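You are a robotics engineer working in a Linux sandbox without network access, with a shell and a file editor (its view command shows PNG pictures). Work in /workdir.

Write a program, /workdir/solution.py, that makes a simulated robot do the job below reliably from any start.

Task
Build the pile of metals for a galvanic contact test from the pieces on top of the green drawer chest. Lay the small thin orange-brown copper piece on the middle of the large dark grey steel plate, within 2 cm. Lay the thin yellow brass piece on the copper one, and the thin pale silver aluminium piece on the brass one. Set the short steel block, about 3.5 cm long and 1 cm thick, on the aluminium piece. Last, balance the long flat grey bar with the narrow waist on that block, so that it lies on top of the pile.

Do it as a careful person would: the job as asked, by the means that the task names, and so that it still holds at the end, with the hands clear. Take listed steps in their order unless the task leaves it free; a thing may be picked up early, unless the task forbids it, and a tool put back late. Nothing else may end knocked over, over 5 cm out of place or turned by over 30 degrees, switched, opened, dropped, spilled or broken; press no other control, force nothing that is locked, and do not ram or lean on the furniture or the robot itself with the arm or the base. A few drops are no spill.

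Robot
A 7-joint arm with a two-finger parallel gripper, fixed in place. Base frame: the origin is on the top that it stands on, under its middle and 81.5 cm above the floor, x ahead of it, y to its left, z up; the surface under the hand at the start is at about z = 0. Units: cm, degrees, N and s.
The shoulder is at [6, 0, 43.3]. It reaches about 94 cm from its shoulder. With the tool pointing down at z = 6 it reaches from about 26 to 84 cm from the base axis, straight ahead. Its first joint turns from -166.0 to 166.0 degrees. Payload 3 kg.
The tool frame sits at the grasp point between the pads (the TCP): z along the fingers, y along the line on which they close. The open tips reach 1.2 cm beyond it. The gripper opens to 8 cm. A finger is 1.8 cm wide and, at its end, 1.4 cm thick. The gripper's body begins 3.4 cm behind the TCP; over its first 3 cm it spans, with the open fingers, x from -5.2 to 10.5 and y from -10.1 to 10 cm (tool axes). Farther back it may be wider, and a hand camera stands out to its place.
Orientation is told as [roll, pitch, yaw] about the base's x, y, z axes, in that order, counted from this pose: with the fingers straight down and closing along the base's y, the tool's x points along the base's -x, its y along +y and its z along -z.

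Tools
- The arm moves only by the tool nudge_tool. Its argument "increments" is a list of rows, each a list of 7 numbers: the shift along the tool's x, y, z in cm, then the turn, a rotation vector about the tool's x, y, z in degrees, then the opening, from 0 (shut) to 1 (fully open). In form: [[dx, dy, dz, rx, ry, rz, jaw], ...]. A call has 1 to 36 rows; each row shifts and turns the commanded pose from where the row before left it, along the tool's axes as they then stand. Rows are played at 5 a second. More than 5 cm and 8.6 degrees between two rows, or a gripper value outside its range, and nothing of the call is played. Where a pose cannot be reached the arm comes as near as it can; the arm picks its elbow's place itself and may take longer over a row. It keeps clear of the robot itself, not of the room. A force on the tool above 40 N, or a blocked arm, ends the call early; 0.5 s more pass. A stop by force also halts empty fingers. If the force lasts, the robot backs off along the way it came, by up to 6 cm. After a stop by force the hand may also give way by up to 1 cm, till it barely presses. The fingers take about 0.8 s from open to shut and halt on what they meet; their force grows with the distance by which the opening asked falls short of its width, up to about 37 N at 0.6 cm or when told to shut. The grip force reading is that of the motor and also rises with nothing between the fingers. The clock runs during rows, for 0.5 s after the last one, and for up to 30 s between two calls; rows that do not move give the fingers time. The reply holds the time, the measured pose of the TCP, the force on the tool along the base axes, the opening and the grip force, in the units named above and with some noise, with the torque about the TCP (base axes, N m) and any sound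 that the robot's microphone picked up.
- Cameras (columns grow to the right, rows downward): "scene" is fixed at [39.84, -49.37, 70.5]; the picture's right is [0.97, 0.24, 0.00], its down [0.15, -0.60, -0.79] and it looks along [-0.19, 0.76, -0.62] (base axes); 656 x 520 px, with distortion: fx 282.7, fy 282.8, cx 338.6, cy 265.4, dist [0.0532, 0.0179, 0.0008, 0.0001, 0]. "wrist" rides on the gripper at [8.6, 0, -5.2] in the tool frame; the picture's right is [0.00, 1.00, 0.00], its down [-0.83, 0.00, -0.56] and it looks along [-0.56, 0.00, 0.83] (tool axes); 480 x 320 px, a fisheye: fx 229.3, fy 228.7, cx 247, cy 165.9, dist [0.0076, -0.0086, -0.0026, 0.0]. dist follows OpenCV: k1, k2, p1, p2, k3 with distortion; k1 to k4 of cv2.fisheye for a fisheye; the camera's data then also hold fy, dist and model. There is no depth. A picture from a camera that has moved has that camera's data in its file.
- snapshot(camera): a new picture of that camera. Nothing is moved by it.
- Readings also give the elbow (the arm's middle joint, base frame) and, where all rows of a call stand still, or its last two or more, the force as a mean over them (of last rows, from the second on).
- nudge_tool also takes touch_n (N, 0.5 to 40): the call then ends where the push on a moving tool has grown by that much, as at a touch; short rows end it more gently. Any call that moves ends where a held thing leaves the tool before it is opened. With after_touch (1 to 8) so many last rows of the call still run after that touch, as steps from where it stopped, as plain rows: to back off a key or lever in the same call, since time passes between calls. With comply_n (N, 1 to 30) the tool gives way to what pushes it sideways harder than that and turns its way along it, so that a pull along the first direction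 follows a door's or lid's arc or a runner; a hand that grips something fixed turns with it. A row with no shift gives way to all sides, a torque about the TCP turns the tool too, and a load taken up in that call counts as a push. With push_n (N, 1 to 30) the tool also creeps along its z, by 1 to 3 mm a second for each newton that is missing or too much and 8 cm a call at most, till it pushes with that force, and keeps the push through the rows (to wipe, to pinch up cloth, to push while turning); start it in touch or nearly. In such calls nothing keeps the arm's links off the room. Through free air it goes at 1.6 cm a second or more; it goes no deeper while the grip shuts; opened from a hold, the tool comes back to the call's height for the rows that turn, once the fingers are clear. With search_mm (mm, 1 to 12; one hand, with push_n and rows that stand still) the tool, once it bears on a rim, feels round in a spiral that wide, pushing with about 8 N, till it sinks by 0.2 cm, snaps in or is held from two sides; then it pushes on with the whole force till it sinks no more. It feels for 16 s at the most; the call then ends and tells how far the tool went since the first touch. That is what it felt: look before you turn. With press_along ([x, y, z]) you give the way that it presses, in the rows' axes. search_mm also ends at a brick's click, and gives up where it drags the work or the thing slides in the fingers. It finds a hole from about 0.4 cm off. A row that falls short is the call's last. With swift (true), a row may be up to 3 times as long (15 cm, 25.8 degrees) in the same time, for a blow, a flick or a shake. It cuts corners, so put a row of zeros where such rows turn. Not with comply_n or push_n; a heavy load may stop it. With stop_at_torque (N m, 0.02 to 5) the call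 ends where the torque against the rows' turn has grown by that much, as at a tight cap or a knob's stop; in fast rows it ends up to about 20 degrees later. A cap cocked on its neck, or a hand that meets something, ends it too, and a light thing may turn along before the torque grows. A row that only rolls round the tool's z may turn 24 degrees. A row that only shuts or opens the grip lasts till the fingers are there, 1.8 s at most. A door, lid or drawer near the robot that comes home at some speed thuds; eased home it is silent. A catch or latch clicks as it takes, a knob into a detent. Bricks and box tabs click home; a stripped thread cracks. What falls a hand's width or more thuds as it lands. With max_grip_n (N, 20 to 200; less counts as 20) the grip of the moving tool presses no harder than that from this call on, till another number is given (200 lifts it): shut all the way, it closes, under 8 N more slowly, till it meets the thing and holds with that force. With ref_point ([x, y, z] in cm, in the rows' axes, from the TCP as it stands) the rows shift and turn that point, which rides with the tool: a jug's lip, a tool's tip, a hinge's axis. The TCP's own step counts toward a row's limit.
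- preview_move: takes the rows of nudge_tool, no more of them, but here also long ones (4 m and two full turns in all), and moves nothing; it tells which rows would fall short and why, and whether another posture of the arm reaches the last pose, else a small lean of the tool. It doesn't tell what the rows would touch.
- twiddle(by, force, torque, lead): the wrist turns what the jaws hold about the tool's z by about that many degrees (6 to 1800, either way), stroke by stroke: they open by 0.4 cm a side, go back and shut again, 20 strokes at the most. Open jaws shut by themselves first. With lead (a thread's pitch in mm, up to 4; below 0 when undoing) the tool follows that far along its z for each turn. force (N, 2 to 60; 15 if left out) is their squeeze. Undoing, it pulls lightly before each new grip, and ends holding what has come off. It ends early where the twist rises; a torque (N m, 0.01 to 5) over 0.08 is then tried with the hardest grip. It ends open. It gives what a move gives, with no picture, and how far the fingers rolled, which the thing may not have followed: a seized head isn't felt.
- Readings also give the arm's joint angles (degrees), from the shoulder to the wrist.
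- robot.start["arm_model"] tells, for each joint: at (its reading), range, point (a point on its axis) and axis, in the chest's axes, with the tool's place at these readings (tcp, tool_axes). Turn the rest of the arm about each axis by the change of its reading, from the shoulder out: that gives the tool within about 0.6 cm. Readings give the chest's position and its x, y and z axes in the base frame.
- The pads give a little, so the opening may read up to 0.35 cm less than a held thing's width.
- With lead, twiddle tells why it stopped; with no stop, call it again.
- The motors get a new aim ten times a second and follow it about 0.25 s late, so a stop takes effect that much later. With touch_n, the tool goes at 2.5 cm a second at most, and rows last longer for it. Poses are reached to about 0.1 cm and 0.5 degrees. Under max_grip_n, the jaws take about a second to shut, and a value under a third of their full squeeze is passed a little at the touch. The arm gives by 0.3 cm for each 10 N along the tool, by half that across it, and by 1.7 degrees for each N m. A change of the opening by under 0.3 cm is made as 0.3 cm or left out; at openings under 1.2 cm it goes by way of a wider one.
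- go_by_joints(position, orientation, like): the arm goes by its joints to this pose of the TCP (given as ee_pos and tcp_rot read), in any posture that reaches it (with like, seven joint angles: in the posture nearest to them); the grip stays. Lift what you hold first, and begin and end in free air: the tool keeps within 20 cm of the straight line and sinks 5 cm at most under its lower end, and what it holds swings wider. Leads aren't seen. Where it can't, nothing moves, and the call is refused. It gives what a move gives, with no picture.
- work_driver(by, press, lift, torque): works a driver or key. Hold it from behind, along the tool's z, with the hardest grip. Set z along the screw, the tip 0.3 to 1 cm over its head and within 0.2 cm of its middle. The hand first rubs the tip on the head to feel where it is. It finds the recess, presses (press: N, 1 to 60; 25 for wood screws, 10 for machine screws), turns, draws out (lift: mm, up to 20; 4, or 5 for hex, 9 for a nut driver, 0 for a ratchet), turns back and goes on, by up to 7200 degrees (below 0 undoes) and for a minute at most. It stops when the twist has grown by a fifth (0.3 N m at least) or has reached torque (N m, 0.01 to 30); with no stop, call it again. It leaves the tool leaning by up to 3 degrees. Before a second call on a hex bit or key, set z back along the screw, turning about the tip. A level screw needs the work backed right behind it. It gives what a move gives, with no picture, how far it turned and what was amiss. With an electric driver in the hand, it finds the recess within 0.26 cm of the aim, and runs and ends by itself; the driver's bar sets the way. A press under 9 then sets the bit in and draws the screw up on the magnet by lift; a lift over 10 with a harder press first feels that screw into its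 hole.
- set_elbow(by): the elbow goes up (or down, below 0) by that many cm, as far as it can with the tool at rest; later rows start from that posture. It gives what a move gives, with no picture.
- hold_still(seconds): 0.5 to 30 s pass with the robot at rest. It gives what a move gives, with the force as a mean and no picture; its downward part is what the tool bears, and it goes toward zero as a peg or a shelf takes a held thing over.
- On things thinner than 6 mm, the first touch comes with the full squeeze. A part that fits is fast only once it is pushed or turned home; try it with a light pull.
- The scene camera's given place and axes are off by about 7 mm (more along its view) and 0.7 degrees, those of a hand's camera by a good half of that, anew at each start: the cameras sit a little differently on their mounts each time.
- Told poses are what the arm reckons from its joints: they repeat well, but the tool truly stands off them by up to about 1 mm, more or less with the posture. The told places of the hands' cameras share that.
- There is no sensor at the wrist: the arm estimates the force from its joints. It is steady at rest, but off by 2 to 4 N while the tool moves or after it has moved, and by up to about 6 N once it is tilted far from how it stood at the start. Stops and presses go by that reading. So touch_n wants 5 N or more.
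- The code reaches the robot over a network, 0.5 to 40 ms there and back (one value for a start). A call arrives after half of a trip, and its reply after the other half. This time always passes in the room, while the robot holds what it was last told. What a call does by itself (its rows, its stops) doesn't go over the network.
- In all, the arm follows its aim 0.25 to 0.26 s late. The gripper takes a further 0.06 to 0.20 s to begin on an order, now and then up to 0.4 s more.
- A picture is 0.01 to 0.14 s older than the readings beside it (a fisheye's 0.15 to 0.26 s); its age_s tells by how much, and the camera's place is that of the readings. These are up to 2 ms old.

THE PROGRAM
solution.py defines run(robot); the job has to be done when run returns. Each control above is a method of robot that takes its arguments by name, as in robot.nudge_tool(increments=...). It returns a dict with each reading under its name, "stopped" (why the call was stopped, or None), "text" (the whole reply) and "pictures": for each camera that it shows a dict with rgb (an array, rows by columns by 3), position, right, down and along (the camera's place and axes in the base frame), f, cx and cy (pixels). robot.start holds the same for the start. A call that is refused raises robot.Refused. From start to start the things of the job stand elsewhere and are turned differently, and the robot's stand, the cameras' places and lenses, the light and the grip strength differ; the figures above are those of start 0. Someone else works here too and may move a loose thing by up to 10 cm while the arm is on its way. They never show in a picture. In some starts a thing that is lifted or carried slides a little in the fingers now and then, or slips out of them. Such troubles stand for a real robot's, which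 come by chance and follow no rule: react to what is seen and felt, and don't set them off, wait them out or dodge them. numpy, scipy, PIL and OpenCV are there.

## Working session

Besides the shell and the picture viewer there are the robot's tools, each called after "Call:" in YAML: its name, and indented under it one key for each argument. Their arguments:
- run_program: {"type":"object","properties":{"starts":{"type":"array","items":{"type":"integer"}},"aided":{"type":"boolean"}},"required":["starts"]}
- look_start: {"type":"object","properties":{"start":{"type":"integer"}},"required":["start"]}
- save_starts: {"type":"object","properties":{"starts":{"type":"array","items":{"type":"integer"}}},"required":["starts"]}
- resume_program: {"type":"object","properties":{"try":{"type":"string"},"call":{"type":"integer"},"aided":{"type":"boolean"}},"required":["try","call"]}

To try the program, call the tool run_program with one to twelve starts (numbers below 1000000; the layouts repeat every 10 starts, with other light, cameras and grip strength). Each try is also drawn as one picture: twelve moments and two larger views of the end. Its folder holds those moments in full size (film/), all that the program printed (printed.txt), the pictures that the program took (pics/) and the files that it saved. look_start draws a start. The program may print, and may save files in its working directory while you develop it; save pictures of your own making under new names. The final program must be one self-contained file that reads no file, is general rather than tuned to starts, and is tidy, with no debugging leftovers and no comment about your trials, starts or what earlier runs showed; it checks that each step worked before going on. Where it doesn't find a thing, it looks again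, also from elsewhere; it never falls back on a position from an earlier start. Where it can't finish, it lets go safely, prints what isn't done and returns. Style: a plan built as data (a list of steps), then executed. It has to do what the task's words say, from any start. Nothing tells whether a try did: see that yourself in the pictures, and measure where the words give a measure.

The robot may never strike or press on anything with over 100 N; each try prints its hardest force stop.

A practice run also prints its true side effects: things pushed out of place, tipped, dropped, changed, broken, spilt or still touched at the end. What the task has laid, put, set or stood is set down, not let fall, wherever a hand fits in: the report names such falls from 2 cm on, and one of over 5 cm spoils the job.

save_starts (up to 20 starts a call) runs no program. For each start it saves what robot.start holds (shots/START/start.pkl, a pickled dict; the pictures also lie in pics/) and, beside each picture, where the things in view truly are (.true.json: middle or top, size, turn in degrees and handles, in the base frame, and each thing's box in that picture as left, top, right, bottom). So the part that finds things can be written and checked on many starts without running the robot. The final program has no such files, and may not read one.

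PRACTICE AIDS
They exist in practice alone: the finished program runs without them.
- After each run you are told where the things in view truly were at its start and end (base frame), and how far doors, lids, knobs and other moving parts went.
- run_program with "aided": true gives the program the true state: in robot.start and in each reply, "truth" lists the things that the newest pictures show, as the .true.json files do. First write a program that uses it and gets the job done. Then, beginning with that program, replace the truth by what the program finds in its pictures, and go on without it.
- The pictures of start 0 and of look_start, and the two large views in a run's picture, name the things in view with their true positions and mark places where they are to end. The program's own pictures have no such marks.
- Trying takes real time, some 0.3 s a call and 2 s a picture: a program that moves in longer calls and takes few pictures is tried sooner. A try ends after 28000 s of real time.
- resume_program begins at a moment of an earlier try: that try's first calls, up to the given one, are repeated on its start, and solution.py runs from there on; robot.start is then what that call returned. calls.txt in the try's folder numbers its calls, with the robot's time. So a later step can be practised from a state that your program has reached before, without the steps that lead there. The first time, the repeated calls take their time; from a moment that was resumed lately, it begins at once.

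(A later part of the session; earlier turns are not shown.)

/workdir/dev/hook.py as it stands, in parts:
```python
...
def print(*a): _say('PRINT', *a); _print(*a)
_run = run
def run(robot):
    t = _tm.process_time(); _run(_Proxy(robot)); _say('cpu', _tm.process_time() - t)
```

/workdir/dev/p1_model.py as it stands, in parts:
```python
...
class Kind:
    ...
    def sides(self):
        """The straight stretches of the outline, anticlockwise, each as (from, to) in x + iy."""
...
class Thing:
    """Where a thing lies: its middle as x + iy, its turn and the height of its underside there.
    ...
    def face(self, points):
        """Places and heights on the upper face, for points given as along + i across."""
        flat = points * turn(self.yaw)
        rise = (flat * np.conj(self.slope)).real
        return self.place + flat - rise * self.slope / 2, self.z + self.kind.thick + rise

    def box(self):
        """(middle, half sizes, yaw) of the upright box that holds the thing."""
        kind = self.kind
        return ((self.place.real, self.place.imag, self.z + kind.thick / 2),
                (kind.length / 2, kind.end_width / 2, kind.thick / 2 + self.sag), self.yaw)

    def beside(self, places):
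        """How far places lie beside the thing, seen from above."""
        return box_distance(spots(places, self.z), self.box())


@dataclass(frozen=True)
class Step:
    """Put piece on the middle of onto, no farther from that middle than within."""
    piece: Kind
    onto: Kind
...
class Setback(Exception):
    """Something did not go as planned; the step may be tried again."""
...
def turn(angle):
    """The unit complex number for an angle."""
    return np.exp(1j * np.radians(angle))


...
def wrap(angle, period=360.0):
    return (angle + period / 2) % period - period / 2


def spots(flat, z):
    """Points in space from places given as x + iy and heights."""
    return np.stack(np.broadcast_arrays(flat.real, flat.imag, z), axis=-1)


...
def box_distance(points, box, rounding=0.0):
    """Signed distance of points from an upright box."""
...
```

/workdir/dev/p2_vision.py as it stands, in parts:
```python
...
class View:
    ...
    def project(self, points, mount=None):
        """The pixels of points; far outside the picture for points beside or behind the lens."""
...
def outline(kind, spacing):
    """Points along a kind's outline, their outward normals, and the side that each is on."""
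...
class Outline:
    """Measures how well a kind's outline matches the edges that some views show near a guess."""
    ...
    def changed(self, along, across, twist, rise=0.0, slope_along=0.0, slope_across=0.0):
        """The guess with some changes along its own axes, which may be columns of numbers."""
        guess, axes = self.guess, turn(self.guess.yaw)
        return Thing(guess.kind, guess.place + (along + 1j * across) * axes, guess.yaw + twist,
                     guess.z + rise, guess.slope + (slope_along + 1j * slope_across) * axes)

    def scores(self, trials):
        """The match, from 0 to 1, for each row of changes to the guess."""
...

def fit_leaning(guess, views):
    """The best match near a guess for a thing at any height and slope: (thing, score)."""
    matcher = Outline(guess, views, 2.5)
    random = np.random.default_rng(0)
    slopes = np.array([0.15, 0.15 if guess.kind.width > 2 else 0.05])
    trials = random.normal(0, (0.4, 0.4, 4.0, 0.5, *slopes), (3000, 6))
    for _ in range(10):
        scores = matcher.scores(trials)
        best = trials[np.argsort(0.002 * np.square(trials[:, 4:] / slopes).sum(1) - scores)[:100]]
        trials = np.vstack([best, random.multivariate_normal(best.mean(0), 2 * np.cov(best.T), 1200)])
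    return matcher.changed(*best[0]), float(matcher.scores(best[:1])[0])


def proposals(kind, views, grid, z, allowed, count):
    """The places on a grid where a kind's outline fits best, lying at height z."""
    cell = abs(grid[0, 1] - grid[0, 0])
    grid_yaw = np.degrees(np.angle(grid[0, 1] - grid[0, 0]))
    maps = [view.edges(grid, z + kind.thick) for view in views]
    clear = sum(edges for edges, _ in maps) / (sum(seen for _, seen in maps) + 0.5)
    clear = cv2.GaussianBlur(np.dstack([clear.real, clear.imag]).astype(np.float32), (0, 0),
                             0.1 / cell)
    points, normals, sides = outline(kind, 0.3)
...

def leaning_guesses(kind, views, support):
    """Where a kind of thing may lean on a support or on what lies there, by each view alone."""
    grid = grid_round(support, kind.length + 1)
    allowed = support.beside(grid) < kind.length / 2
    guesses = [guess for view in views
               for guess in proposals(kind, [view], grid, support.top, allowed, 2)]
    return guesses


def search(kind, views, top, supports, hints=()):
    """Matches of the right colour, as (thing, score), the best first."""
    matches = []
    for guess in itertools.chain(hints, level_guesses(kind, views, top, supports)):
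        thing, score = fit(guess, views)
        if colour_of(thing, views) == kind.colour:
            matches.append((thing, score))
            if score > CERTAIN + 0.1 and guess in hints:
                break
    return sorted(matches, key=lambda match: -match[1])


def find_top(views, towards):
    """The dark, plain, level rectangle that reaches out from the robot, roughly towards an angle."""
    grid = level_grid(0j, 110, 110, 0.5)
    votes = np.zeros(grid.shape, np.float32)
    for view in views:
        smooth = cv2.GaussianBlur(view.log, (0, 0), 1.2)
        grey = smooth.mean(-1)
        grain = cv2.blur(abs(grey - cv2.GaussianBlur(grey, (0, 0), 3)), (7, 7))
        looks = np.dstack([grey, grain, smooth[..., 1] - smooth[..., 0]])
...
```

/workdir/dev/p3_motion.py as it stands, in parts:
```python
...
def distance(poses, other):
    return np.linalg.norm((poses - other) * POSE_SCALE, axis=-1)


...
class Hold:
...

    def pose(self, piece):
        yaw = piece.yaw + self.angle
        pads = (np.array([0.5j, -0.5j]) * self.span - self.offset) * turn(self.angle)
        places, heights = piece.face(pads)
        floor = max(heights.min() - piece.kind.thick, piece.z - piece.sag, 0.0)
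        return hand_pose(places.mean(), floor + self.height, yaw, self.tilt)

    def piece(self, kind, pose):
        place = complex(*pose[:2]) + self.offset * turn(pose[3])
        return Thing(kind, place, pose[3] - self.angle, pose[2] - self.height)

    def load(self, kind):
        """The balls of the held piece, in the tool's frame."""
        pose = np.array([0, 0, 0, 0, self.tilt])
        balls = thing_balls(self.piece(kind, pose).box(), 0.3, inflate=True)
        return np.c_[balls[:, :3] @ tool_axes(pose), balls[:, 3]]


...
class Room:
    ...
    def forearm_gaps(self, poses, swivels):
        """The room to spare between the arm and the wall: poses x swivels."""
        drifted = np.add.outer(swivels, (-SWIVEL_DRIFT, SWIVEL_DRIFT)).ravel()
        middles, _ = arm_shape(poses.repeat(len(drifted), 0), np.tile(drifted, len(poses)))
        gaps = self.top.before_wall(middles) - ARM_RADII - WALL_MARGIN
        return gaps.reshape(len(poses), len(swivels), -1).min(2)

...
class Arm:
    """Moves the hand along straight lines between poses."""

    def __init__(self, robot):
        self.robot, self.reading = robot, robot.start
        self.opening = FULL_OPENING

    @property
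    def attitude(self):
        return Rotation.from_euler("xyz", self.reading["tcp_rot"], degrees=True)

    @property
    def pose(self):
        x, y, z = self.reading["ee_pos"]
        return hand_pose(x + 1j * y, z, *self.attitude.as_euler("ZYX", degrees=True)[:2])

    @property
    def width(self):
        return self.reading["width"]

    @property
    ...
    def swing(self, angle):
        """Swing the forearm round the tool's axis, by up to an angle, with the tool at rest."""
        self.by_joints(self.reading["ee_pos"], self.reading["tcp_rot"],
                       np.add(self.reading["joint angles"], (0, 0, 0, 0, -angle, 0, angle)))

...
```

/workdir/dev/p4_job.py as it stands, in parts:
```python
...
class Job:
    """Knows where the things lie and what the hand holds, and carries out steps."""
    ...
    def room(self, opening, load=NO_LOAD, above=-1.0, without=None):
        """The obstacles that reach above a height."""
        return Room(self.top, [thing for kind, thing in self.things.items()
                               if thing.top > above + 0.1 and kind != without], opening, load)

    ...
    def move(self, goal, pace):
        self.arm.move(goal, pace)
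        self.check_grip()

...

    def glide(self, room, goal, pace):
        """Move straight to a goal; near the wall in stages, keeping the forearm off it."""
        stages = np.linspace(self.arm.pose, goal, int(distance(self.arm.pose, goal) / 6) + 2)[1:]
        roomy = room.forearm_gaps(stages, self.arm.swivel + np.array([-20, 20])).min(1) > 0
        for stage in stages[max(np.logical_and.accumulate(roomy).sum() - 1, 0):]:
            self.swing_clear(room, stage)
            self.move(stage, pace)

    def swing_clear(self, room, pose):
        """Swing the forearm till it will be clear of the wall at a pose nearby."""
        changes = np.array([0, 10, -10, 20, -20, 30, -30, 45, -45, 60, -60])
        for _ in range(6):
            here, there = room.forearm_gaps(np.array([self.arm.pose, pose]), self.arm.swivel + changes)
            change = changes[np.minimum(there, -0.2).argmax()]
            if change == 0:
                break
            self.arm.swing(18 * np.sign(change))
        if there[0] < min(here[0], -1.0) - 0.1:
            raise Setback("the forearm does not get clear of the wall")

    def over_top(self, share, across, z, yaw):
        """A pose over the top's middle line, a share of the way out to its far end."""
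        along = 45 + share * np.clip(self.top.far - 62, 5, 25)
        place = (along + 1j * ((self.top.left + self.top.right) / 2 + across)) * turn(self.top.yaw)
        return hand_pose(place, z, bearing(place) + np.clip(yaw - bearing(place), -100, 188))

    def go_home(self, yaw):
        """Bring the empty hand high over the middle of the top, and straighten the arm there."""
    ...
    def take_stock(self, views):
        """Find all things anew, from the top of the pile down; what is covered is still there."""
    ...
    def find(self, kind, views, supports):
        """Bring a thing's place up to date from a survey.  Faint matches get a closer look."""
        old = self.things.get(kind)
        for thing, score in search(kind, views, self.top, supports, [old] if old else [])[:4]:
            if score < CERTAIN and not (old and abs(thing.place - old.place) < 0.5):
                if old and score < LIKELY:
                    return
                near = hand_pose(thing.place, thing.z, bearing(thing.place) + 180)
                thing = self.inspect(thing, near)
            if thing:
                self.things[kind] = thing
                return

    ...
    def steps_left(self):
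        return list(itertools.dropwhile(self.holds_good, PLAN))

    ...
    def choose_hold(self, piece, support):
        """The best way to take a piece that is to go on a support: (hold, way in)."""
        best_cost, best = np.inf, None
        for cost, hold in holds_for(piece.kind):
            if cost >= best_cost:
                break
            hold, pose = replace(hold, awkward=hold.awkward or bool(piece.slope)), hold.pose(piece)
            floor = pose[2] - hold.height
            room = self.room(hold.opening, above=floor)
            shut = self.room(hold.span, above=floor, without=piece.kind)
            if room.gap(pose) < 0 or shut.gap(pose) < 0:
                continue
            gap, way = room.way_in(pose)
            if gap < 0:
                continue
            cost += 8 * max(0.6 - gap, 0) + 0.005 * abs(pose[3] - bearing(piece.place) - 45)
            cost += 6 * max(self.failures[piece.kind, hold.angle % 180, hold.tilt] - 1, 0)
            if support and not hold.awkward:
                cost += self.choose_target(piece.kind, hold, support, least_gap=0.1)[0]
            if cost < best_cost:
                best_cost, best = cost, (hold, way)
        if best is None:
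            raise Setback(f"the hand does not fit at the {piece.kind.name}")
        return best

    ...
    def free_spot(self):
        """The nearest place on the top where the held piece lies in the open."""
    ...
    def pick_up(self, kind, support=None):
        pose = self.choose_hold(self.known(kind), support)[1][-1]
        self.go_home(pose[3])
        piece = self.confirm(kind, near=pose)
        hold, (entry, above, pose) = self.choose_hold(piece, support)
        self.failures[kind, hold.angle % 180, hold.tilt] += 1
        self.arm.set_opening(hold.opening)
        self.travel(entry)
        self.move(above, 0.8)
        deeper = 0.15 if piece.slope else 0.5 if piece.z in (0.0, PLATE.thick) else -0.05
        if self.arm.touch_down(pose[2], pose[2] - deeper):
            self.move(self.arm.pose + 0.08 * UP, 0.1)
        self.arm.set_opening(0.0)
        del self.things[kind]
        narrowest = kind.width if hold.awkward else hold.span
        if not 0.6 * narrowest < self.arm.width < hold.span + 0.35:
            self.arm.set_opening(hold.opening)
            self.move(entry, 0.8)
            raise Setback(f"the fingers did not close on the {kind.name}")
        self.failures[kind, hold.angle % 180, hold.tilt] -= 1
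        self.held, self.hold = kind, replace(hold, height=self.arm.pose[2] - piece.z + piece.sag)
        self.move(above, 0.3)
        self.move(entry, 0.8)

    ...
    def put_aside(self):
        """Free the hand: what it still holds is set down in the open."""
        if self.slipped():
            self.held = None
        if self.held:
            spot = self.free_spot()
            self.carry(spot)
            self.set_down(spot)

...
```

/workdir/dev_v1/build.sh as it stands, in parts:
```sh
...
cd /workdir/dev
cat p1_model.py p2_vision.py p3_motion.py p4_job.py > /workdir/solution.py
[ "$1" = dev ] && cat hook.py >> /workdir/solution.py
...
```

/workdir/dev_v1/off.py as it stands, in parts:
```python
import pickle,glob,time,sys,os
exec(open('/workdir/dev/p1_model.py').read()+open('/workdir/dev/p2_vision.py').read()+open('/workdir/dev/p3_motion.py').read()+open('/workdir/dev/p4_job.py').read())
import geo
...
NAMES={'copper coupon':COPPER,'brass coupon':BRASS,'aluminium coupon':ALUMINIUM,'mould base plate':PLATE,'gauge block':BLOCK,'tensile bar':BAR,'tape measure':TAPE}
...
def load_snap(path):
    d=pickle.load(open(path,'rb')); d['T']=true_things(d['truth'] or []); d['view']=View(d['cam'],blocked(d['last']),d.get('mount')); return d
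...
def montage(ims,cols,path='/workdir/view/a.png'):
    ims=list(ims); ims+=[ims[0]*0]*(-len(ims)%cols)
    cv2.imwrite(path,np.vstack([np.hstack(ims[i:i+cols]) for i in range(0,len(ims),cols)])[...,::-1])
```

```bash
cd /workdir/dev; python - <<'EOF'
from off import *
for f in sorted(glob.glob('/workdir/runs/011_start6/snap*.pkl'))[-16:]:
    d=pickle.load(open(f,'rb')); print(f[-11:],d['truth'] and [t['name'][:6] for t in d['truth']],d['cam']['rgb'].mean().round())
EOF
sed -n 280,292p ../runs/011_start6/log.txt | cut -c1-150; cat ../runs/011_start6/printed.txt | tail; ls ../runs/011_start6/pics | tail -4; ls -la ../runs/011_start6/film | head -5
```

```text
snap134.pkl ['copper', 'mould ', 'brass ', 'alumin', 'gauge ', 'tensil', 'specim', 'steel '] 65.0
snap138.pkl ['copper', 'mould ', 'brass ', 'alumin', 'gauge ', 'tensil', 'tape m', 'specim'] 65.0
snap144.pkl ['copper', 'mould ', 'brass ', 'alumin', 'gauge ', 'tensil', 'tape m', 'specim'] 65.0
snap150.pkl ['copper', 'mould ', 'brass ', 'alumin', 'gauge ', 'tensil', 'specim', 'steel ', 'tape m'] 68.0
snap158.pkl ['copper', 'mould ', 'brass ', 'alumin', 'gauge ', 'tensil', 'specim', 'specim', 'tape m', 'specim'] 56.0
snap183.pkl ['copper', 'mould ', 'brass ', 'alumin', 'gauge ', 'tensil', 'steel ', 'steel ', 'specim', 'steel ', 'specim', 'specim', 'specim'] 51.0
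snap203.pkl ['copper', 'mould ', 'brass ', 'alumin', 'gauge ', 'tensil', 'steel ', 'steel ', 'specim', 'specim', 'steel ', 'specim', 'specim'] 49.0
snap227.pkl [] 47.0
snap253.pkl [] 53.0
snap259.pkl [] 63.0
snap265.pkl [] 69.0
snap268.pkl [] 67.0
snap274.pkl [] 58.0
snap279.pkl [] 66.0
snap285.pkl [] 69.0
snap288.pkl [] 69.0
236 nudge 14  [55.11, 12.29, 4.9] [0.4, 7.9, -29.8] F [0.2, 0.4, -0.1] w 2.38 30.9 [11, 41, 2, 125, 12, 20, 31] wall 7.1  t 294.7  
237 nudge 3  [60.65, 13.13, 4.89] [0.0, 7.8, -37.4] F [1.1, 0.3, -0.2] w 2.38 30.8 [13, 46, 0, 114, 14, 26, 38] wall 6.3  t 295.9  
238 nudge 3  [66.3, 13.93, 5.02] [-0.3, 7.9, -45.2] F [0.2, 0.8, -0.5] w 2.38 30.8 [14, 51, -2, 101, 15, 33, 45] wall 5.6  t 297.0  
239 nudge 3  [71.68, 14.57, 5.02] [0.3, 8.2, -53.5] F [0.5, -0.3, 1.4] w 2.38 31.0 [14, 58, -3, 87, 16, 39, 53] wall 5.3  t 298.1  
   miss [-0.06 -0.11 -0.05 -0.28  0.2 ]
240 nudge 2  [71.69, 14.6, 5.01] [0.2, 8.2, -53.4] F [0.0, -0.2, 1.4] w 5.47 0.1 [14, 58, -3, 87, 16, 39, 53] wall 5.4  t 299.4  
241 nudge 4  [71.64, 14.63, 8.07] [0.2, 8.2, -53.4] F [0.8, -1.1, -0.6] w 5.47 0.0 [15, 54, -4, 90, 16, 41, 53] wall 5.4  t 300.8  
STAGED
242 nudge 2  [71.64, 14.6, 13.01] [-0.3, 8.3, -53.5] F [0.1, -0.1, -0.7] w 5.47 0.1 [15, 48, -5, 92, 15, 45, 54] wall 5.5  t 301.7  
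243 nudge 2  [67.87, 12.04, 15.7] [0.2, 6.3, -53.4] F [0.8, 0.2, 0.2] w 5.47 0.1 [16, 38, -6, 106, 15, 40, 53] wall 7.3  t 302.6  
244 nudge 2  [64.02, 9.39, 18.49] [-0.1, 3.9, -53.5] F [0.3, 0.4, -0.1] w 5.47 0.1 [17, 29, -8, 117, 13, 36, 53] wall 9.2  t 303.6  
245 nudge 2  [60.19, 6.77, 21.24] [0.1, 2.0, -53.5] F [1.0, 0.9, -0.1] w 5.47 0.0 [18, 20, -11, 127, 10, 34, 53] wall 11.3  t 304.5  
246 nudge 2  [56.38, 4.23, 24.03] [-0.2, 0.2, -53.5] F [1.4, -0.2, -1.0] w 5.47 0.0 [19, 12, -14, 136, 5, 33, 55] wall 13.5  t 305.4  
stopped in row 5: the held thing left the tool; the commanded pose is now the measured one
stopped in row 3: the held thing left the tool; the commanded pose is now the measured one
322_wrist.json
322_wrist.png
325_wrist.json
325_wrist.png
total 3204
drwxr-xr-x 2 agent agent   4096 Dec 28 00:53 .
drwxr-xr-x 4 agent agent   4096 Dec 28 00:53 ..
-rw-r--r-- 1 agent agent 282302 Jan  1  1970 00_0s.png
-rw-r--r-- 1 agent agent 268187 Jan  1  1970 01_17s.png
```

```bash
cd /workdir/dev; cat > s1.py <<'EOF'
from off import *
KINDS={k.name:k for k in NAMES.values()}
def staged(s):
    fs=sorted(glob.glob(f'/workdir/runs/011_start{s}/snap*.pkl'),key=lambda f:int(f.split('snap')[-1][:-4]))[-8:]
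    ds=[load_snap(f) for f in fs]; tr={}
    for d in ds: tr.update({t['name']:t for t in d['truth'] if t['name'] in NAMES})
    return ds,tr
def crop(d,P,things=(),w=90,h=60,z=2.6):
    u,v=d['view'].project(np.array(P,float)[None])[0].astype(int); im=cv2.resize(np.pad(d['cam']['rgb'],((300,300),(300,300),(0,0)))[v+300-h:v+300+h,u+300-w:u+300+w],None,fx=z,fy=z,interpolation=cv2.INTER_CUBIC)
    for t,c in things:
        for p in d['view'].project(spots(*t.face(outline(t.kind,.5)[0]))): cv2.circle(im,tuple(((p-(u-w,v-h)+.5)*z-.5).round().astype(int).tolist()),1,c,-1)
    return im
if __name__=='__main__':
    ims=[]
    for s in (1,3,6,7,8):
        ds,tr=staged(s); print('==',s)
        for t in tr.values(): print('  ',t['name'],t['centre'],t['yaw'],t['foot_top_z'],t['tilt'])
        P=spots(np.array(ds[0]['things']['steel plate'][0]),.4)
        best=sorted(ds,key=lambda d:np.linalg.norm(d['view'].project(P[None])[0]-(247,140)))[:3]
        ims+=[crop(d,P) for d in best]
    montage(ims,3)
EOF
python s1.py | tail -18 | cut -c1-200
```

```text
   tape measure [67.0, 27.0, 3.3] 39.0 [0.0, 6.7] 1
== 6
== 7
   copper coupon [40.7, -20.8, 1.0] 142.0 [0.8, 1.1] 0
   mould base plate [40.7, -20.8, 0.4] 142.0 [0.0, 0.8] 0
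   brass coupon [43.3, -22.4, 1.2] 150.0 [0.8, 1.6] 5
   aluminium coupon [27.4, -16.1, 0.2] -138.0 [0.0, 0.3] 0
   gauge block [33.7, -32.0, 0.5] 169.0 [0.0, 1.0] 0
   tensile bar [54.8, -40.3, 0.2] 147.0 [0.0, 0.4] 0
   tape measure [44.8, -37.6, 3.3] 150.0 [0.0, 6.7] 1
== 8
   copper coupon [23.6, 39.2, 1.0] -147.0 [0.8, 1.1] 0
   mould base plate [23.5, 39.0, 0.4] -146.0 [0.0, 0.8] 0
   brass coupon [23.7, 39.3, 1.3] -147.0 [1.1, 1.4] 0
   aluminium coupon [23.7, 39.4, 1.6] 33.0 [1.4, 1.7] 0
   gauge block [25.9, 36.1, 1.3] -143.0 [0.8, 1.8] 180
   tensile bar [19.3, 43.8, 0.2] 34.0 [0.0, 0.4] 0
   tape measure [54.4, 67.4, 3.3] 0.0 [0.0, 6.7] 0
```

View /workdir/view/a.png

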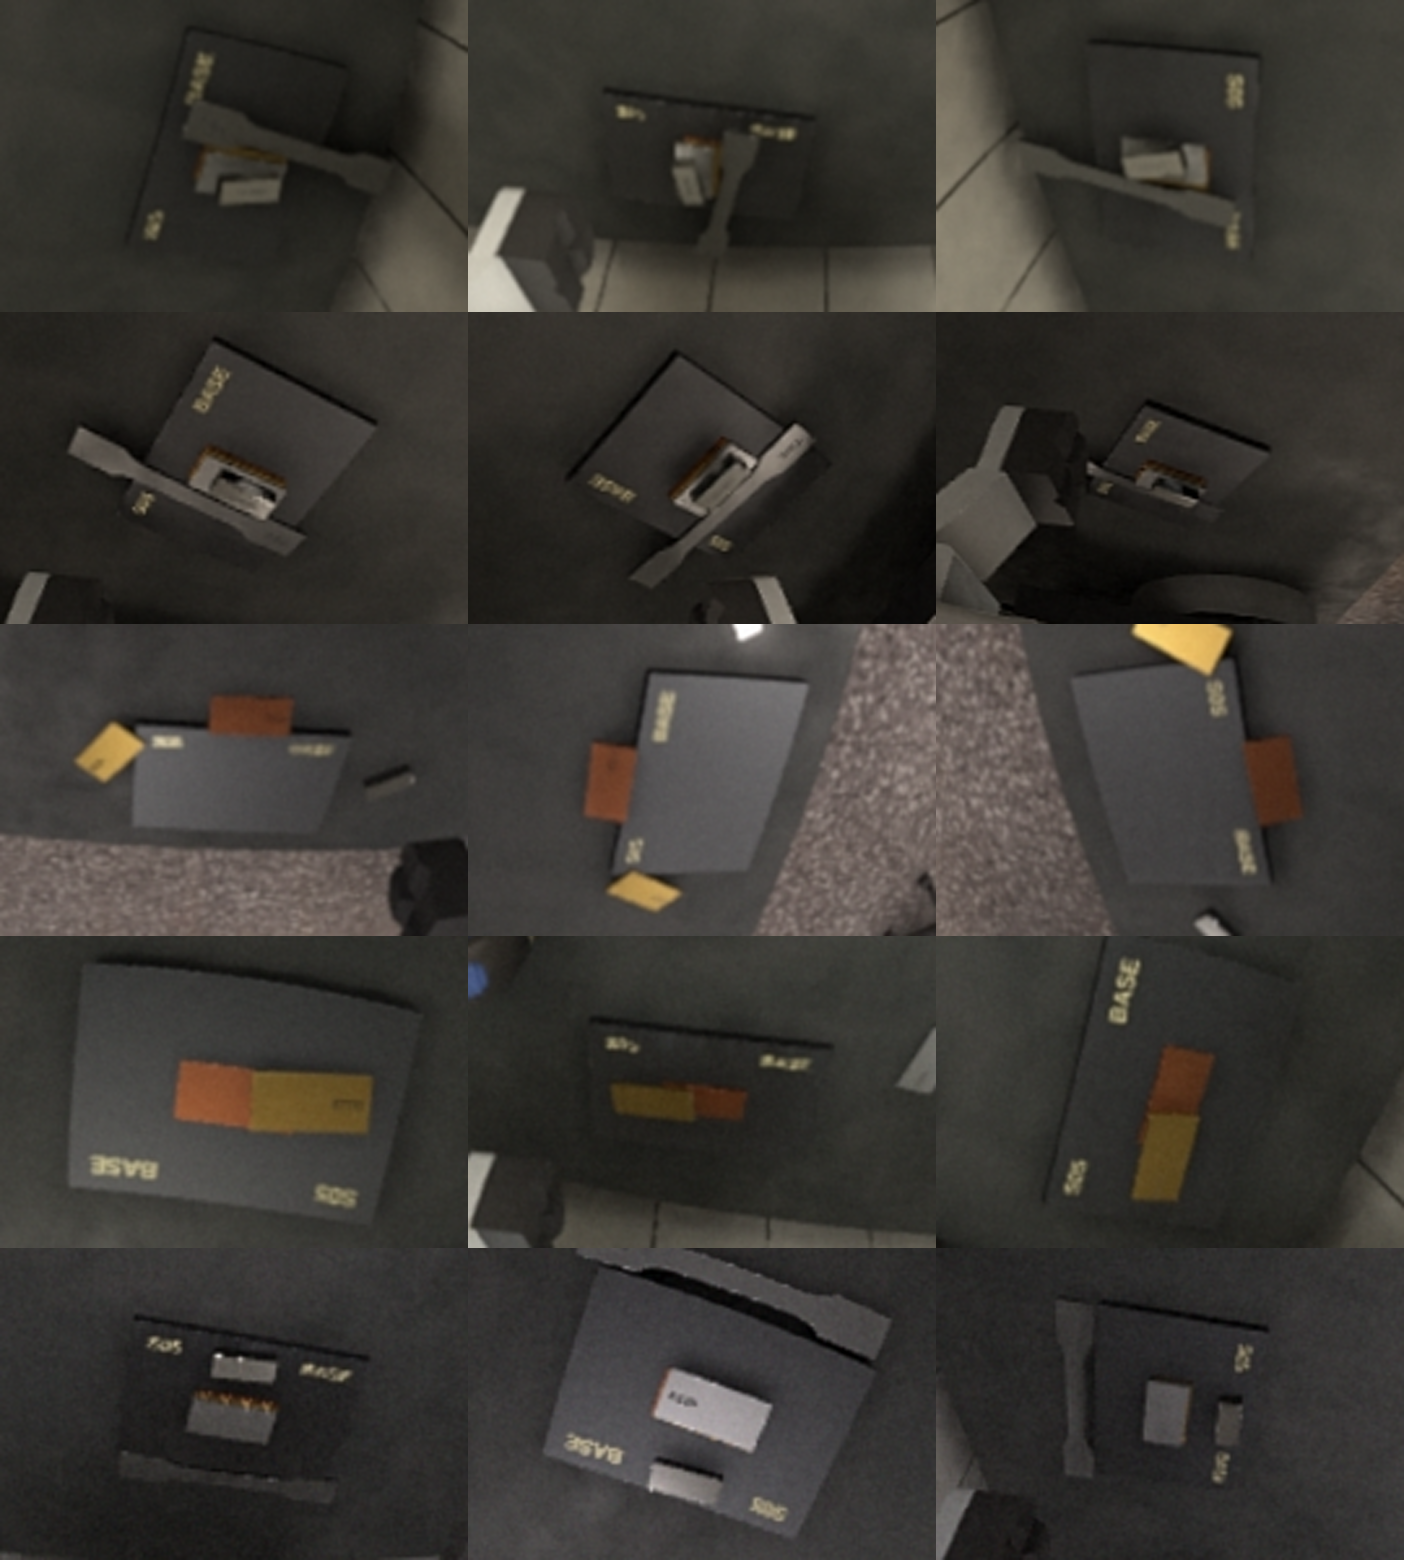

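```bash
cd /workdir/dev; cat > s2.py <<'EOF'
from s1 import *
def fmt(t): return '(%.1f %.1f y%.0f z%.2f sl %.2f %.2f sag%.2f)'%(t.place.real,t.place.imag,wrap(t.yaw,180),t.z,(t.slope*turn(-t.yaw)).real,(t.slope*turn(-t.yaw)).imag,t.sag)
for s in map(int,sys.argv[1:]):
    ds,tr=staged(s); views=[d['view'] for d in ds]; top=Top(**ds[0]['top']); print('==',s)
    things={KINDS[n]:Thing(KINDS[n],*v) for n,v in ds[0]['things'].items()}
    T={NAMES[n]:t for n,t in tr.items()}
    for kind in (BAR,BLOCK,ALUMINIUM,BRASS,COPPER):
        sup=[t for k,t in things.items() if k not in (kind,TAPE)]
        m=search(kind,views,top,sup,[things[kind]] if kind in things else [])
        t=T.get(kind); print(kind.name,'known' if kind in things else 'LOST',t and (t['centre'][:2],wrap(t['yaw'],180),round(t['centre'][2]-kind.thick/2,2),t['tilt']))
        for th,sc in m[:3]:
            t0=time.time(); l,ls=fit_leaning(th,views); print('     ',fmt(th),'%.2f'%sc,'->',fmt(l),'%.2f'%ls,'%.1fs'%(time.time()-t0))
EOF
python s2.py 1 3 6 7 8
```

```text
== 1
flat bar LOST ([51.4, 20.3], 74.0, 1.0, 8)
      (51.4 20.1 y73 z0.80 sl -0.00 0.00 sag0.00) 0.30 -> (51.5 20.3 y74 z0.97 sl 0.07 0.09 sag0.60) 0.49 0.4s
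      (51.6 20.8 y73 z0.80 sl -0.00 0.00 sag0.00) 0.27 -> (51.5 20.3 y74 z0.95 sl 0.07 0.09 sag0.61) 0.49 0.4s
      (51.6 20.3 y73 z1.40 sl -0.00 0.00 sag0.00) 0.26 -> (51.5 20.3 y74 z0.96 sl 0.07 0.08 sag0.61) 0.49 0.4s
steel block known ([53.3, 17.1], -86.0, 1.7, 0)
      (53.5 17.2 y-86 z1.70 sl 0.00 -0.00 sag0.00) 0.48 -> (53.5 17.2 y-87 z1.76 sl 0.04 -0.00 sag0.07) 0.53 0.2s
      (53.5 17.2 y-88 z1.70 sl 0.00 -0.00 sag0.00) 0.47 -> (53.5 17.2 y-87 z1.75 sl 0.04 0.00 sag0.07) 0.53 0.2s
      (53.5 17.4 y-87 z1.40 sl 0.00 -0.00 sag0.00) 0.36 -> (53.5 17.2 y-86 z1.76 sl 0.04 -0.00 sag0.07) 0.53 0.2s
aluminium piece known ([53.1, 16.9], 81.0, 1.35, 0)
      (53.2 16.9 y81 z1.40 sl 0.00 0.00 sag0.00) 0.50 -> (53.2 16.9 y81 z1.42 sl 0.05 0.04 sag0.18) 0.55 0.2s
      (53.2 16.9 y81 z1.40 sl 0.00 0.00 sag0.00) 0.48 -> (53.2 16.9 y81 z1.41 sl 0.06 0.04 sag0.19) 0.55 0.2s
      (53.1 17.0 y82 z1.10 sl 0.00 0.00 sag0.00) 0.40 -> (53.2 16.9 y82 z1.41 sl 0.05 0.03 sag0.16) 0.54 0.2s
brass piece known ([52.6, 16.9], 80.0, 1.05, 0)
copper piece known ([52.6, 16.9], 80.0, 0.85, 0)
== 3
flat bar LOST ([27.6, 12.1], 71.0, 0.8, 0)
      (27.5 12.1 y72 z0.80 sl -0.00 0.00 sag0.00) 0.56 -> (27.5 12.1 y72 z0.79 sl -0.00 -0.00 sag0.01) 0.61 0.4s
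      (27.8 12.8 y72 z0.80 sl -0.00 0.00 sag0.00) 0.33 -> (27.5 12.1 y71 z0.78 sl -0.00 -0.01 sag0.02) 0.60 0.4s
      (28.0 12.2 y73 z1.40 sl -0.00 0.00 sag0.00) 0.29 -> (27.5 12.1 y72 z0.79 sl 0.00 -0.01 sag0.02) 0.61 0.4s
steel block known ([29.6, 9.2], 72.0, 1.7, 0)
      (29.6 9.1 y72 z1.70 sl 0.00 0.00 sag0.00) 0.32 -> (29.6 9.1 y73 z1.74 sl -0.01 -0.01 sag0.03) 0.38 0.2s
      (29.6 9.1 y72 z1.70 sl -0.00 0.00 sag0.00) 0.31 -> (29.6 9.1 y73 z1.76 sl 0.01 0.01 sag0.02) 0.39 0.2s
      (29.2 9.0 y70 z1.40 sl 0.00 0.00 sag0.00) 0.26 -> (29.6 9.1 y73 z1.74 sl -0.00 -0.02 sag0.01) 0.39 0.2s
aluminium piece known ([29.5, 9.5], 74.0, 1.35, 0)
      (29.4 9.4 y74 z1.40 sl 0.00 0.00 sag0.00) 0.31 -> (29.5 9.4 y75 z1.44 sl -0.03 0.09 sag0.18) 0.39 0.2s
      (29.4 9.4 y74 z1.40 sl 0.00 0.00 sag0.00) 0.31 -> (29.5 9.4 y74 z1.45 sl -0.03 0.09 sag0.20) 0.39 0.2s
      (31.1 13.1 y-18 z0.80 sl 0.00 -0.00 sag0.00) 0.28 -> (31.1 13.0 y-15 z0.83 sl 0.02 0.15 sag0.24) 0.35 0.2s
brass piece known ([29.6, 9.6], 74.0, 1.15, 0)
copper piece known ([29.6, 9.6], 73.0, 0.85, 0)
== 6
flat bar known None
      (73.2 13.6 y57 z0.00 sl 0.00 0.00 sag0.00) 0.54 -> (73.1 13.6 y57 z0.05 sl 0.00 0.01 sag0.04) 0.57 0.4s
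      (73.2 13.6 y57 z0.00 sl 0.00 0.00 sag0.00) 0.54 -> (73.1 13.6 y57 z0.05 sl 0.00 0.01 sag0.04) 0.57 0.4s
      (50.5 -5.5 y-9 z0.80 sl 0.00 -0.00 sag0.00) 0.18 -> (50.4 -6.4 y-2 z-0.47 sl -0.13 0.01 sag0.99) 0.27 0.4s
steel block LOST None
      (61.8 -10.5 y30 z0.00 sl 0.00 0.00 sag0.00) 0.61 -> (61.8 -10.5 y30 z-0.04 sl -0.01 -0.05 sag0.06) 0.63 0.2s
      (55.2 -5.3 y-5 z0.00 sl 0.00 -0.00 sag0.00) 0.23 -> (55.5 -6.8 y-4 z0.06 sl -0.15 0.04 sag0.29) 0.32 0.2s
      (46.6 -5.2 y2 z0.00 sl 0.00 0.00 sag0.00) 0.23 -> (46.6 -5.2 y2 z-0.35 sl 0.08 -0.01 sag0.15) 0.29 0.2s
aluminium piece LOST None
      (70.8 14.4 y-40 z0.00 sl 0.00 -0.00 sag0.00) 0.59 -> (70.7 14.4 y-41 z0.24 sl -0.10 -0.06 sag0.33) 0.73 0.2s
      (55.9 -6.3 y-3 z0.80 sl 0.00 0.00 sag0.00) 0.26 -> (55.9 -6.3 y-3 z0.67 sl 0.02 -0.01 sag0.07) 0.30 0.2s
      (70.4 9.3 y53 z0.40 sl 0.00 0.00 sag0.00) 0.23 -> (70.5 9.3 y57 z-0.10 sl -0.08 0.17 sag0.42) 0.32 0.2s
brass piece LOST None
      (42.0 -8.7 y58 z0.00 sl 0.00 0.00 sag0.00) 0.42 -> (42.1 -8.5 y58 z0.44 sl 0.09 -0.15 sag0.40) 0.74 0.2s
copper piece LOST None
      (50.8 -4.8 y1 z0.00 sl 0.00 0.00 sag0.00) 0.45 -> (50.9 -4.7 y1 z0.37 sl -0.01 -0.27 sag0.36) 0.68 0.2s
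== 7
flat bar known ([54.8, -40.3], -33.0, 0.0, 0)
      (54.9 -40.3 y-33 z0.00 sl 0.00 0.00 sag0.00) 0.64 -> (54.9 -40.3 y-33 z0.07 sl 0.00 -0.02 sag0.04) 0.67 0.3s
steel block known ([33.7, -32.0], -11.0, 0.0, 0)
      (33.8 -32.0 y-12 z0.00 sl 0.00 0.00 sag0.00) 0.69 -> (33.8 -32.0 y-11 z-0.01 sl -0.02 0.02 sag0.06) 0.70 0.2s
aluminium piece known ([27.4, -16.1], 42.0, 0.05, 0)
      (27.5 -16.1 y42 z0.00 sl 0.00 0.00 sag0.00) 0.79 -> (27.5 -16.2 y42 z0.05 sl 0.02 0.01 sag0.05) 0.81 0.2s
brass piece known ([43.3, -22.4], -30.0, 1.05, 5)
      (43.3 -22.5 y-32 z1.10 sl 0.00 0.00 sag0.00) 0.54 -> (43.3 -22.4 y-31 z1.06 sl -0.08 0.04 sag0.26) 0.61 0.2s
      (43.3 -22.4 y-32 z1.10 sl 0.00 0.00 sag0.00) 0.54 -> (43.3 -22.4 y-31 z1.07 sl -0.08 0.04 sag0.25) 0.61 0.2s
      (43.4 -22.4 y-31 z0.80 sl 0.00 0.00 sag0.00) 0.49 -> (43.3 -22.4 y-31 z1.06 sl -0.08 0.04 sag0.25) 0.61 0.2s
copper piece known ([40.7, -20.8], -38.0, 0.85, 0)
      (40.8 -20.8 y-36 z0.80 sl 0.00 0.00 sag0.00) 0.39 -> (40.7 -20.8 y-36 z1.02 sl 0.10 0.04 sag0.29) 0.40 0.2s
      (40.8 -20.8 y-36 z0.80 sl 0.00 0.00 sag0.00) 0.39 -> (40.7 -20.8 y-36 z1.01 sl 0.10 0.04 sag0.29) 0.40 0.2s
      (40.8 -21.0 y-32 z1.40 sl 0.00 0.00 sag0.00) 0.26 -> (40.7 -20.8 y-36 z1.02 sl 0.10 0.05 sag0.31) 0.40 0.2s
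== 8
flat bar LOST ([19.3, 43.8], 34.0, 0.0, 0)
      (19.3 44.0 y34 z0.00 sl -0.00 0.00 sag0.00) 0.67 -> (19.3 44.0 y34 z0.07 sl -0.00 0.01 sag0.02) 0.69 0.5s
      (19.9 44.4 y34 z0.00 sl -0.00 0.00 sag0.00) 0.40 -> (19.3 44.0 y34 z0.08 sl 0.00 0.01 sag0.01) 0.69 0.5s
      (18.5 43.4 y34 z0.00 sl -0.00 0.00 sag0.00) 0.35 -> (19.3 44.0 y34 z0.08 sl 0.00 0.01 sag0.02) 0.69 0.5s
steel block known ([25.9, 36.1], 37.0, 0.8, 180)
      (25.9 36.2 y37 z0.80 sl -0.00 0.00 sag0.00) 0.56 -> (25.9 36.2 y38 z0.80 sl 0.03 -0.01 sag0.06) 0.59 0.2s
      (25.9 36.2 y37 z0.80 sl -0.00 0.00 sag0.00) 0.56 -> (25.9 36.2 y38 z0.80 sl 0.03 -0.01 sag0.05) 0.59 0.2s
      (22.7 39.6 y35 z0.80 sl -0.00 0.00 sag0.00) 0.30 -> (22.7 39.6 y35 z0.71 sl -0.00 -0.01 sag0.01) 0.30 0.2s
aluminium piece known ([23.7, 39.4], 33.0, 1.45, 0)
      (23.7 39.5 y33 z1.40 sl -0.00 0.00 sag0.00) 0.73 -> (23.7 39.5 y33 z1.38 sl 0.02 -0.03 sag0.08) 0.74 0.2s
brass piece known ([23.7, 39.3], 33.0, 1.15, 0)
copper piece known ([23.6, 39.2], 33.0, 0.85, 0)
```

```bash
cd /workdir/dev; python - <<'EOF'
import re
s=open('p2_vision.py').read()
a=s.index('def fit_leaning'); b=s.index('def proposals')
s=s[:a]+'''def fit_leaning(level, score, views):
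    """A level match, or one at any height and slope near it that is clearly better."""
    matcher = Outline(level, views, 2.5)
    random = np.random.default_rng(0)
    slopes = np.array([0.15, 0.15 if level.kind.width > 2 else 0.05])
    trials = random.normal(0, (0.4, 0.4, 4.0, 0.5, *slopes), (3000, 6))
    for _ in range(10):
        steepness = np.square(trials[:, 4:] / slopes).sum(1)
        best = trials[np.argsort(0.002 * steepness - matcher.scores(trials))[:100]]
        others = random.multivariate_normal(best.mean(0), 2 * np.cov(best.T), 1200)
        trials = np.vstack([best, others])
    leaning, its_score = matcher.changed(*best[0]), float(matcher.scores(best[:1])[0])
    if its_score > score + 0.11 and leaning.z > max(leaning.sag - 0.2, 0.15):
        return leaning, its_score
    return level, score


'''+s[b:]
a=s.index('def leaning_guesses'); b=s.index('def search')
s=s[:a]+s[b:]
s=s.replace('''    return sorted(matches, key=lambda match: -match[1])
''','''    matches = sorted(matches, key=lambda match: -match[1])[:4]
    for number, (thing, score) in enumerate(matches):
        rim = thing.face(outline(kind, 1.0)[0])[0]
        if any(support.beside(rim).min() < 0.6 for support in supports):
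            matches[number] = fit_leaning(thing, score, views)
    return sorted(matches, key=lambda match: -match[1])
''').replace('"""Matches of the right colour, as (thing, score), the best first."""','"""The few best matches of the right colour, as (thing, score), the best first."""')
open('p2_vision.py','w').write(s)

s=open('p4_job.py').read()
a=s.index('    def glide'); b=s.index('    def over_top')
s=s[:a]+'''    def glide(self, room, goal, pace):
        """Move straight to a goal; near the wall in stages, keeping the forearm off it."""
        stages = np.linspace(self.arm.pose, goal, int(distance(self.arm.pose, goal) / 6) + 2)[1:]
        while len(stages):
            gaps = room.forearm_gaps(stages, self.arm.swivel + np.array([-20, 20]))
            roomy = np.logical_and.accumulate(gaps.min(1) > 0).sum()
            if not roomy:
                self.swing_clear(room, stages[:3])
            self.move(stages[max(roomy - 1, 0)], pace)
            stages = stages[max(roomy, 1):]

    def swing_clear(self, room, stages):
        """Swing the forearm till it will be clear of the wall at the next few stages."""
        changes = np.array([0, 10, -10, 20, -20, 30, -30, 45, -45, 60, -60])
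        angle = 18
        for _ in range(8):
            swivel = self.arm.swivel
            gaps = room.forearm_gaps(np.vstack([self.arm.pose, stages]), swivel + changes)
            change = changes[np.minimum(gaps[1:], -0.2).sum(0).argmax()]
            if change == 0 or angle > 30:
                break
            self.arm.swing(angle * np.sign(change))
            angle += 12 * (abs(self.arm.swivel - swivel) < 3)
        if gaps[1, 0] < min(gaps[0, 0], -1.0) - 0.1:
            raise Setback("the forearm does not get clear of the wall")

'''+s[b:]
s=s.replace("[old] if old else [])[:4]:","[old] if old else []):")
s=s.replace('''        self.failures[kind, hold.angle % 180, hold.tilt] += 1
''','''        self.failures[kind, hold.manner] += 1
''').replace('''        self.failures[kind, hold.angle % 180, hold.tilt] -= 1
''','''        self.failures[kind, hold.manner] -= 1
''').replace("self.failures[piece.kind, hold.angle % 180, hold.tilt]","self.failures[piece.kind, hold.manner]")
s=s.replace('''        if self.held:
            spot = self.free_spot()
''','''        if self.held:
            self.failures[self.held, self.hold.manner] += not self.hold.awkward
            spot = self.free_spot()
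''')
open('p4_job.py','w').write(s)
s=open('p3_motion.py').read()
s=s.replace('''    def pose(self, piece):
''','''    @property
    def manner(self):
        return self.angle % 180, self.tilt

    def pose(self, piece):
''')
open('p3_motion.py','w').write(s)
EOF
cat > s3.py <<'EOF'
from s1 import *
def fmt(t): return '(%.1f %.1f y%.0f z%.2f sl %.2f %.2f sag%.2f)'%(t.place.real,t.place.imag,wrap(t.yaw,180),t.z,(t.slope*turn(-t.yaw)).real,(t.slope*turn(-t.yaw)).imag,t.sag)
class A: pose=np.zeros(5)
for s in map(int,sys.argv[1:]):
    ds,tr=staged(s); views=[d['view'] for d in ds]; print('==',s)
    j=Job.__new__(Job); j.top=Top(**ds[0]['top']); j.failures=Counter(); j.things={KINDS[n]:Thing(KINDS[n],*v) for n,v in ds[0]['things'].items()}
    def insp(t,near): print('   inspect',t.kind.name,fmt(t)); return t
    j.inspect=insp; t0=time.time(); j.take_stock(views); print('  %.1fs'%(time.time()-t0),[s.piece.name for s in j.steps_left()])
    for k,t in j.things.items():
        if k in(TAPE,PLATE): continue
        try: h=j.choose_hold(t,None)[0]; h='ang %d tilt %d off %.1f %.1f open %.1f %s'%(h.angle,h.tilt,h.offset.real,h.offset.imag,h.opening,h.awkward)
        except Setback as e: h='NONE'
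        print('  ',k.name,fmt(t),h)
EOF
python s3.py 1 3 6 7 8
```

```text
== 1
   inspect flat bar (51.5 20.3 y74 z0.97 sl 0.07 0.08 sag0.60)
  7.8s ['steel block', 'flat bar']
   copper piece (52.7 16.9 y81 z0.80 sl 0.00 0.00 sag0.00) NONE
   brass piece (52.7 16.9 y80 z1.10 sl 0.00 0.00 sag0.00) NONE
   aluminium piece (52.7 17.1 y80 z1.40 sl 0.00 0.00 sag0.00) ang 270 tilt 0 off -0.6 0.0 open 7.0 False
   steel block (53.5 17.2 y-86 z1.76 sl 0.04 -0.00 sag0.07) ang 270 tilt -8 off -0.7 0.0 open 5.5 True
   flat bar (51.5 20.3 y74 z0.97 sl 0.07 0.08 sag0.60) ang 180 tilt 0 off -1.2 0.0 open 3.2 True
== 3
  6.9s ['steel block', 'flat bar']
   copper piece (29.6 9.7 y74 z0.80 sl 0.00 0.00 sag0.00) NONE
   brass piece (29.5 9.5 y74 z1.10 sl 0.00 0.00 sag0.00) ang 285 tilt 48 off -1.2 0.2 open 7.5 True
   aluminium piece (29.3 9.5 y74 z1.40 sl 0.00 0.00 sag0.00) ang 270 tilt 0 off 0.0 0.0 open 7.0 False
   steel block (29.6 9.1 y73 z1.74 sl -0.00 -0.02 sag0.01) ang 0 tilt 0 off 0.0 0.0 open 3.4 True
   flat bar (27.5 12.1 y72 z0.79 sl -0.00 -0.01 sag0.01) ang 180 tilt 0 off -6.3 0.0 open 4.2 True
== 6
  7.1s ['copper piece', 'brass piece', 'aluminium piece', 'steel block', 'flat bar']
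   flat bar (73.2 13.6 y57 z0.00 sl 0.00 0.00 sag0.00) ang 0 tilt 0 off 6.3 0.0 open 4.2 True
   steel block (61.8 -10.5 y30 z0.00 sl 0.00 0.00 sag0.00) ang 0 tilt 0 off 0.0 0.0 open 3.4 False
   aluminium piece (70.7 14.4 y-41 z0.24 sl -0.10 -0.06 sag0.33) ang 0 tilt -16 off 2.0 0.0 open 4.5 True
   brass piece (42.1 -8.5 y58 z0.44 sl 0.09 -0.15 sag0.40) ang 295 tilt 0 off 0.0 0.0 open 7.6 True
   copper piece (50.9 -4.7 y1 z0.37 sl -0.01 -0.27 sag0.36) ang 90 tilt 0 off -0.6 0.0 open 7.0 True
== 7
  4.6s ['brass piece', 'aluminium piece', 'steel block', 'flat bar']
   flat bar (54.9 -40.3 y-33 z0.00 sl 0.00 0.00 sag0.00) ang 180 tilt 0 off 0.0 0.0 open 3.2 False
   steel block (33.8 -32.0 y-12 z0.00 sl 0.00 0.00 sag0.00) ang 0 tilt 0 off 0.0 0.0 open 3.4 False
   copper piece (40.8 -20.8 y-36 z0.80 sl 0.00 0.00 sag0.00) ang 0 tilt 0 off 1.2 0.0 open 4.5 False
   brass piece (43.3 -22.4 y-31 z1.06 sl -0.08 0.04 sag0.25) ang 0 tilt 0 off 0.0 0.0 open 4.5 True
   aluminium piece (27.5 -16.1 y42 z0.00 sl 0.00 0.00 sag0.00) ang 0 tilt 0 off 0.0 0.0 open 4.5 False
== 8
  7.3s ['steel block', 'flat bar']
   copper piece (23.6 39.3 y34 z0.80 sl -0.00 0.00 sag0.00) ang -35 tilt 0 off -1.0 -0.7 open 6.9 True
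   brass piece (23.7 39.3 y34 z1.10 sl -0.00 0.00 sag0.00) ang -35 tilt 0 off -1.0 -0.7 open 6.9 True
   aluminium piece (23.7 39.5 y33 z1.40 sl -0.00 0.00 sag0.00) ang 270 tilt 0 off 0.0 0.0 open 7.0 False
   steel block (25.9 36.2 y37 z0.80 sl -0.00 0.00 sag0.00) ang 270 tilt 0 off 0.0 0.0 open 5.5 False
   flat bar (19.3 44.0 y34 z0.00 sl -0.00 0.00 sag0.00) NONE
```

```bash
cd /workdir/dev; python - <<'EOF'
s=open('p2_vision.py').read()
a=s.index('def fit_leaning'); b=s.index('def proposals')
s=s[:a]+'''def fit_leaning(guess, views):
    """The best match near a guess for a thing at any height and slope: (thing, score)."""
    matcher = Outline(guess, views, 2.5)
    random = np.random.default_rng(0)
    slopes = np.array([0.15, 0.15 if guess.kind.width > 2 else 0.05])
    trials = random.normal(0, (0.4, 0.4, 4.0, 0.5, *slopes), (3000, 6))
    for _ in range(10):
        steepness = np.square(trials[:, 4:] / slopes).sum(1)
        best = trials[np.argsort(0.002 * steepness - matcher.scores(trials))[:100]]
        others = random.multivariate_normal(best.mean(0), 2 * np.cov(best.T), 1200)
        trials = np.vstack([best, others])
    return matcher.changed(*best[0]), float(matcher.scores(best[:1])[0])


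'''+s[b:]
a=s.index('    matches = sorted(matches, key'); b=s.index('def find_top')
s=s[:a]+'''    level = sorted(matches, key=lambda match: -match[1])[:4]
    leaning = [fit_leaning(thing, views) for thing, _ in level
               if any(thing.touches(support) for support in supports)]
    clearly_better = [(thing, score) for thing, score in leaning
                      if score > level[0][1] + 0.11 and thing.z > max(thing.sag - 0.2, 0.15)]
    return sorted(clearly_better, key=lambda match: -match[1])[:1] + level


'''+s[b:]
open('p2_vision.py','w').write(s)
s=open('p1_model.py').read()
s=s.replace('''        return box_distance(spots(places, self.z), self.box())
''','''        return box_distance(spots(places, self.z), self.box())

    def touches(self, other):
        """Whether its outline comes close to another thing, seen from above."""
        rim = np.linspace(*np.transpose(self.kind.sides()), 8)
        return other.beside(self.face(rim)[0]).min() < 0.6
''')
open('p1_model.py','w').write(s)
s=open('hook.py').read()
s=s.replace("_run = run\n","_run = run\nROUNDS = 16\n")
open('hook.py','w').write(s)
EOF
python s3.py 1 3 6 | grep -E "==|\[|sag0.[1-9]|block"; python fake.py 0 5 8 9; ./build.sh dev
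```

```text
== 1
   inspect flat bar (51.5 20.3 y74 z0.97 sl 0.07 0.08 sag0.60)
   inspect steel block (53.5 17.2 y-86 z1.70 sl 0.00 -0.00 sag0.00)
  7.8s ['steel block', 'flat bar']
   steel block (53.5 17.2 y-86 z1.70 sl 0.00 -0.00 sag0.00) ang 270 tilt -8 off -0.7 0.0 open 5.5 False
   flat bar (51.5 20.3 y74 z0.97 sl 0.07 0.08 sag0.60) ang 180 tilt 0 off -1.2 0.0 open 3.2 True
== 3
  7.9s ['flat bar']
   steel block (29.6 9.1 y72 z1.70 sl 0.00 0.00 sag0.00) ang 0 tilt 0 off 0.0 0.0 open 3.4 False
== 6
  7.3s ['copper piece', 'brass piece', 'aluminium piece', 'steel block', 'flat bar']
   steel block (61.8 -10.5 y30 z0.00 sl 0.00 0.00 sag0.00) ang 0 tilt 0 off 0.0 0.0 open 3.4 False
   aluminium piece (70.7 14.4 y-41 z0.24 sl -0.10 -0.06 sag0.33) ang 0 tilt -16 off 2.0 0.0 open 4.5 True
   brass piece (42.1 -8.5 y58 z0.44 sl 0.09 -0.15 sag0.40) ang 295 tilt 0 off 0.0 0.0 open 7.6 True
   copper piece (50.9 -4.7 y1 z0.37 sl -0.01 -0.27 sag0.36) ang 90 tilt 0 off -0.6 0.0 open 7.0 True
== start 5
(112, 7.15268874168396)
== start 8
(88, 3.559532880783081)
== start 9
(121, 8.32554292678833)
1475 /workdir/solution.py
```

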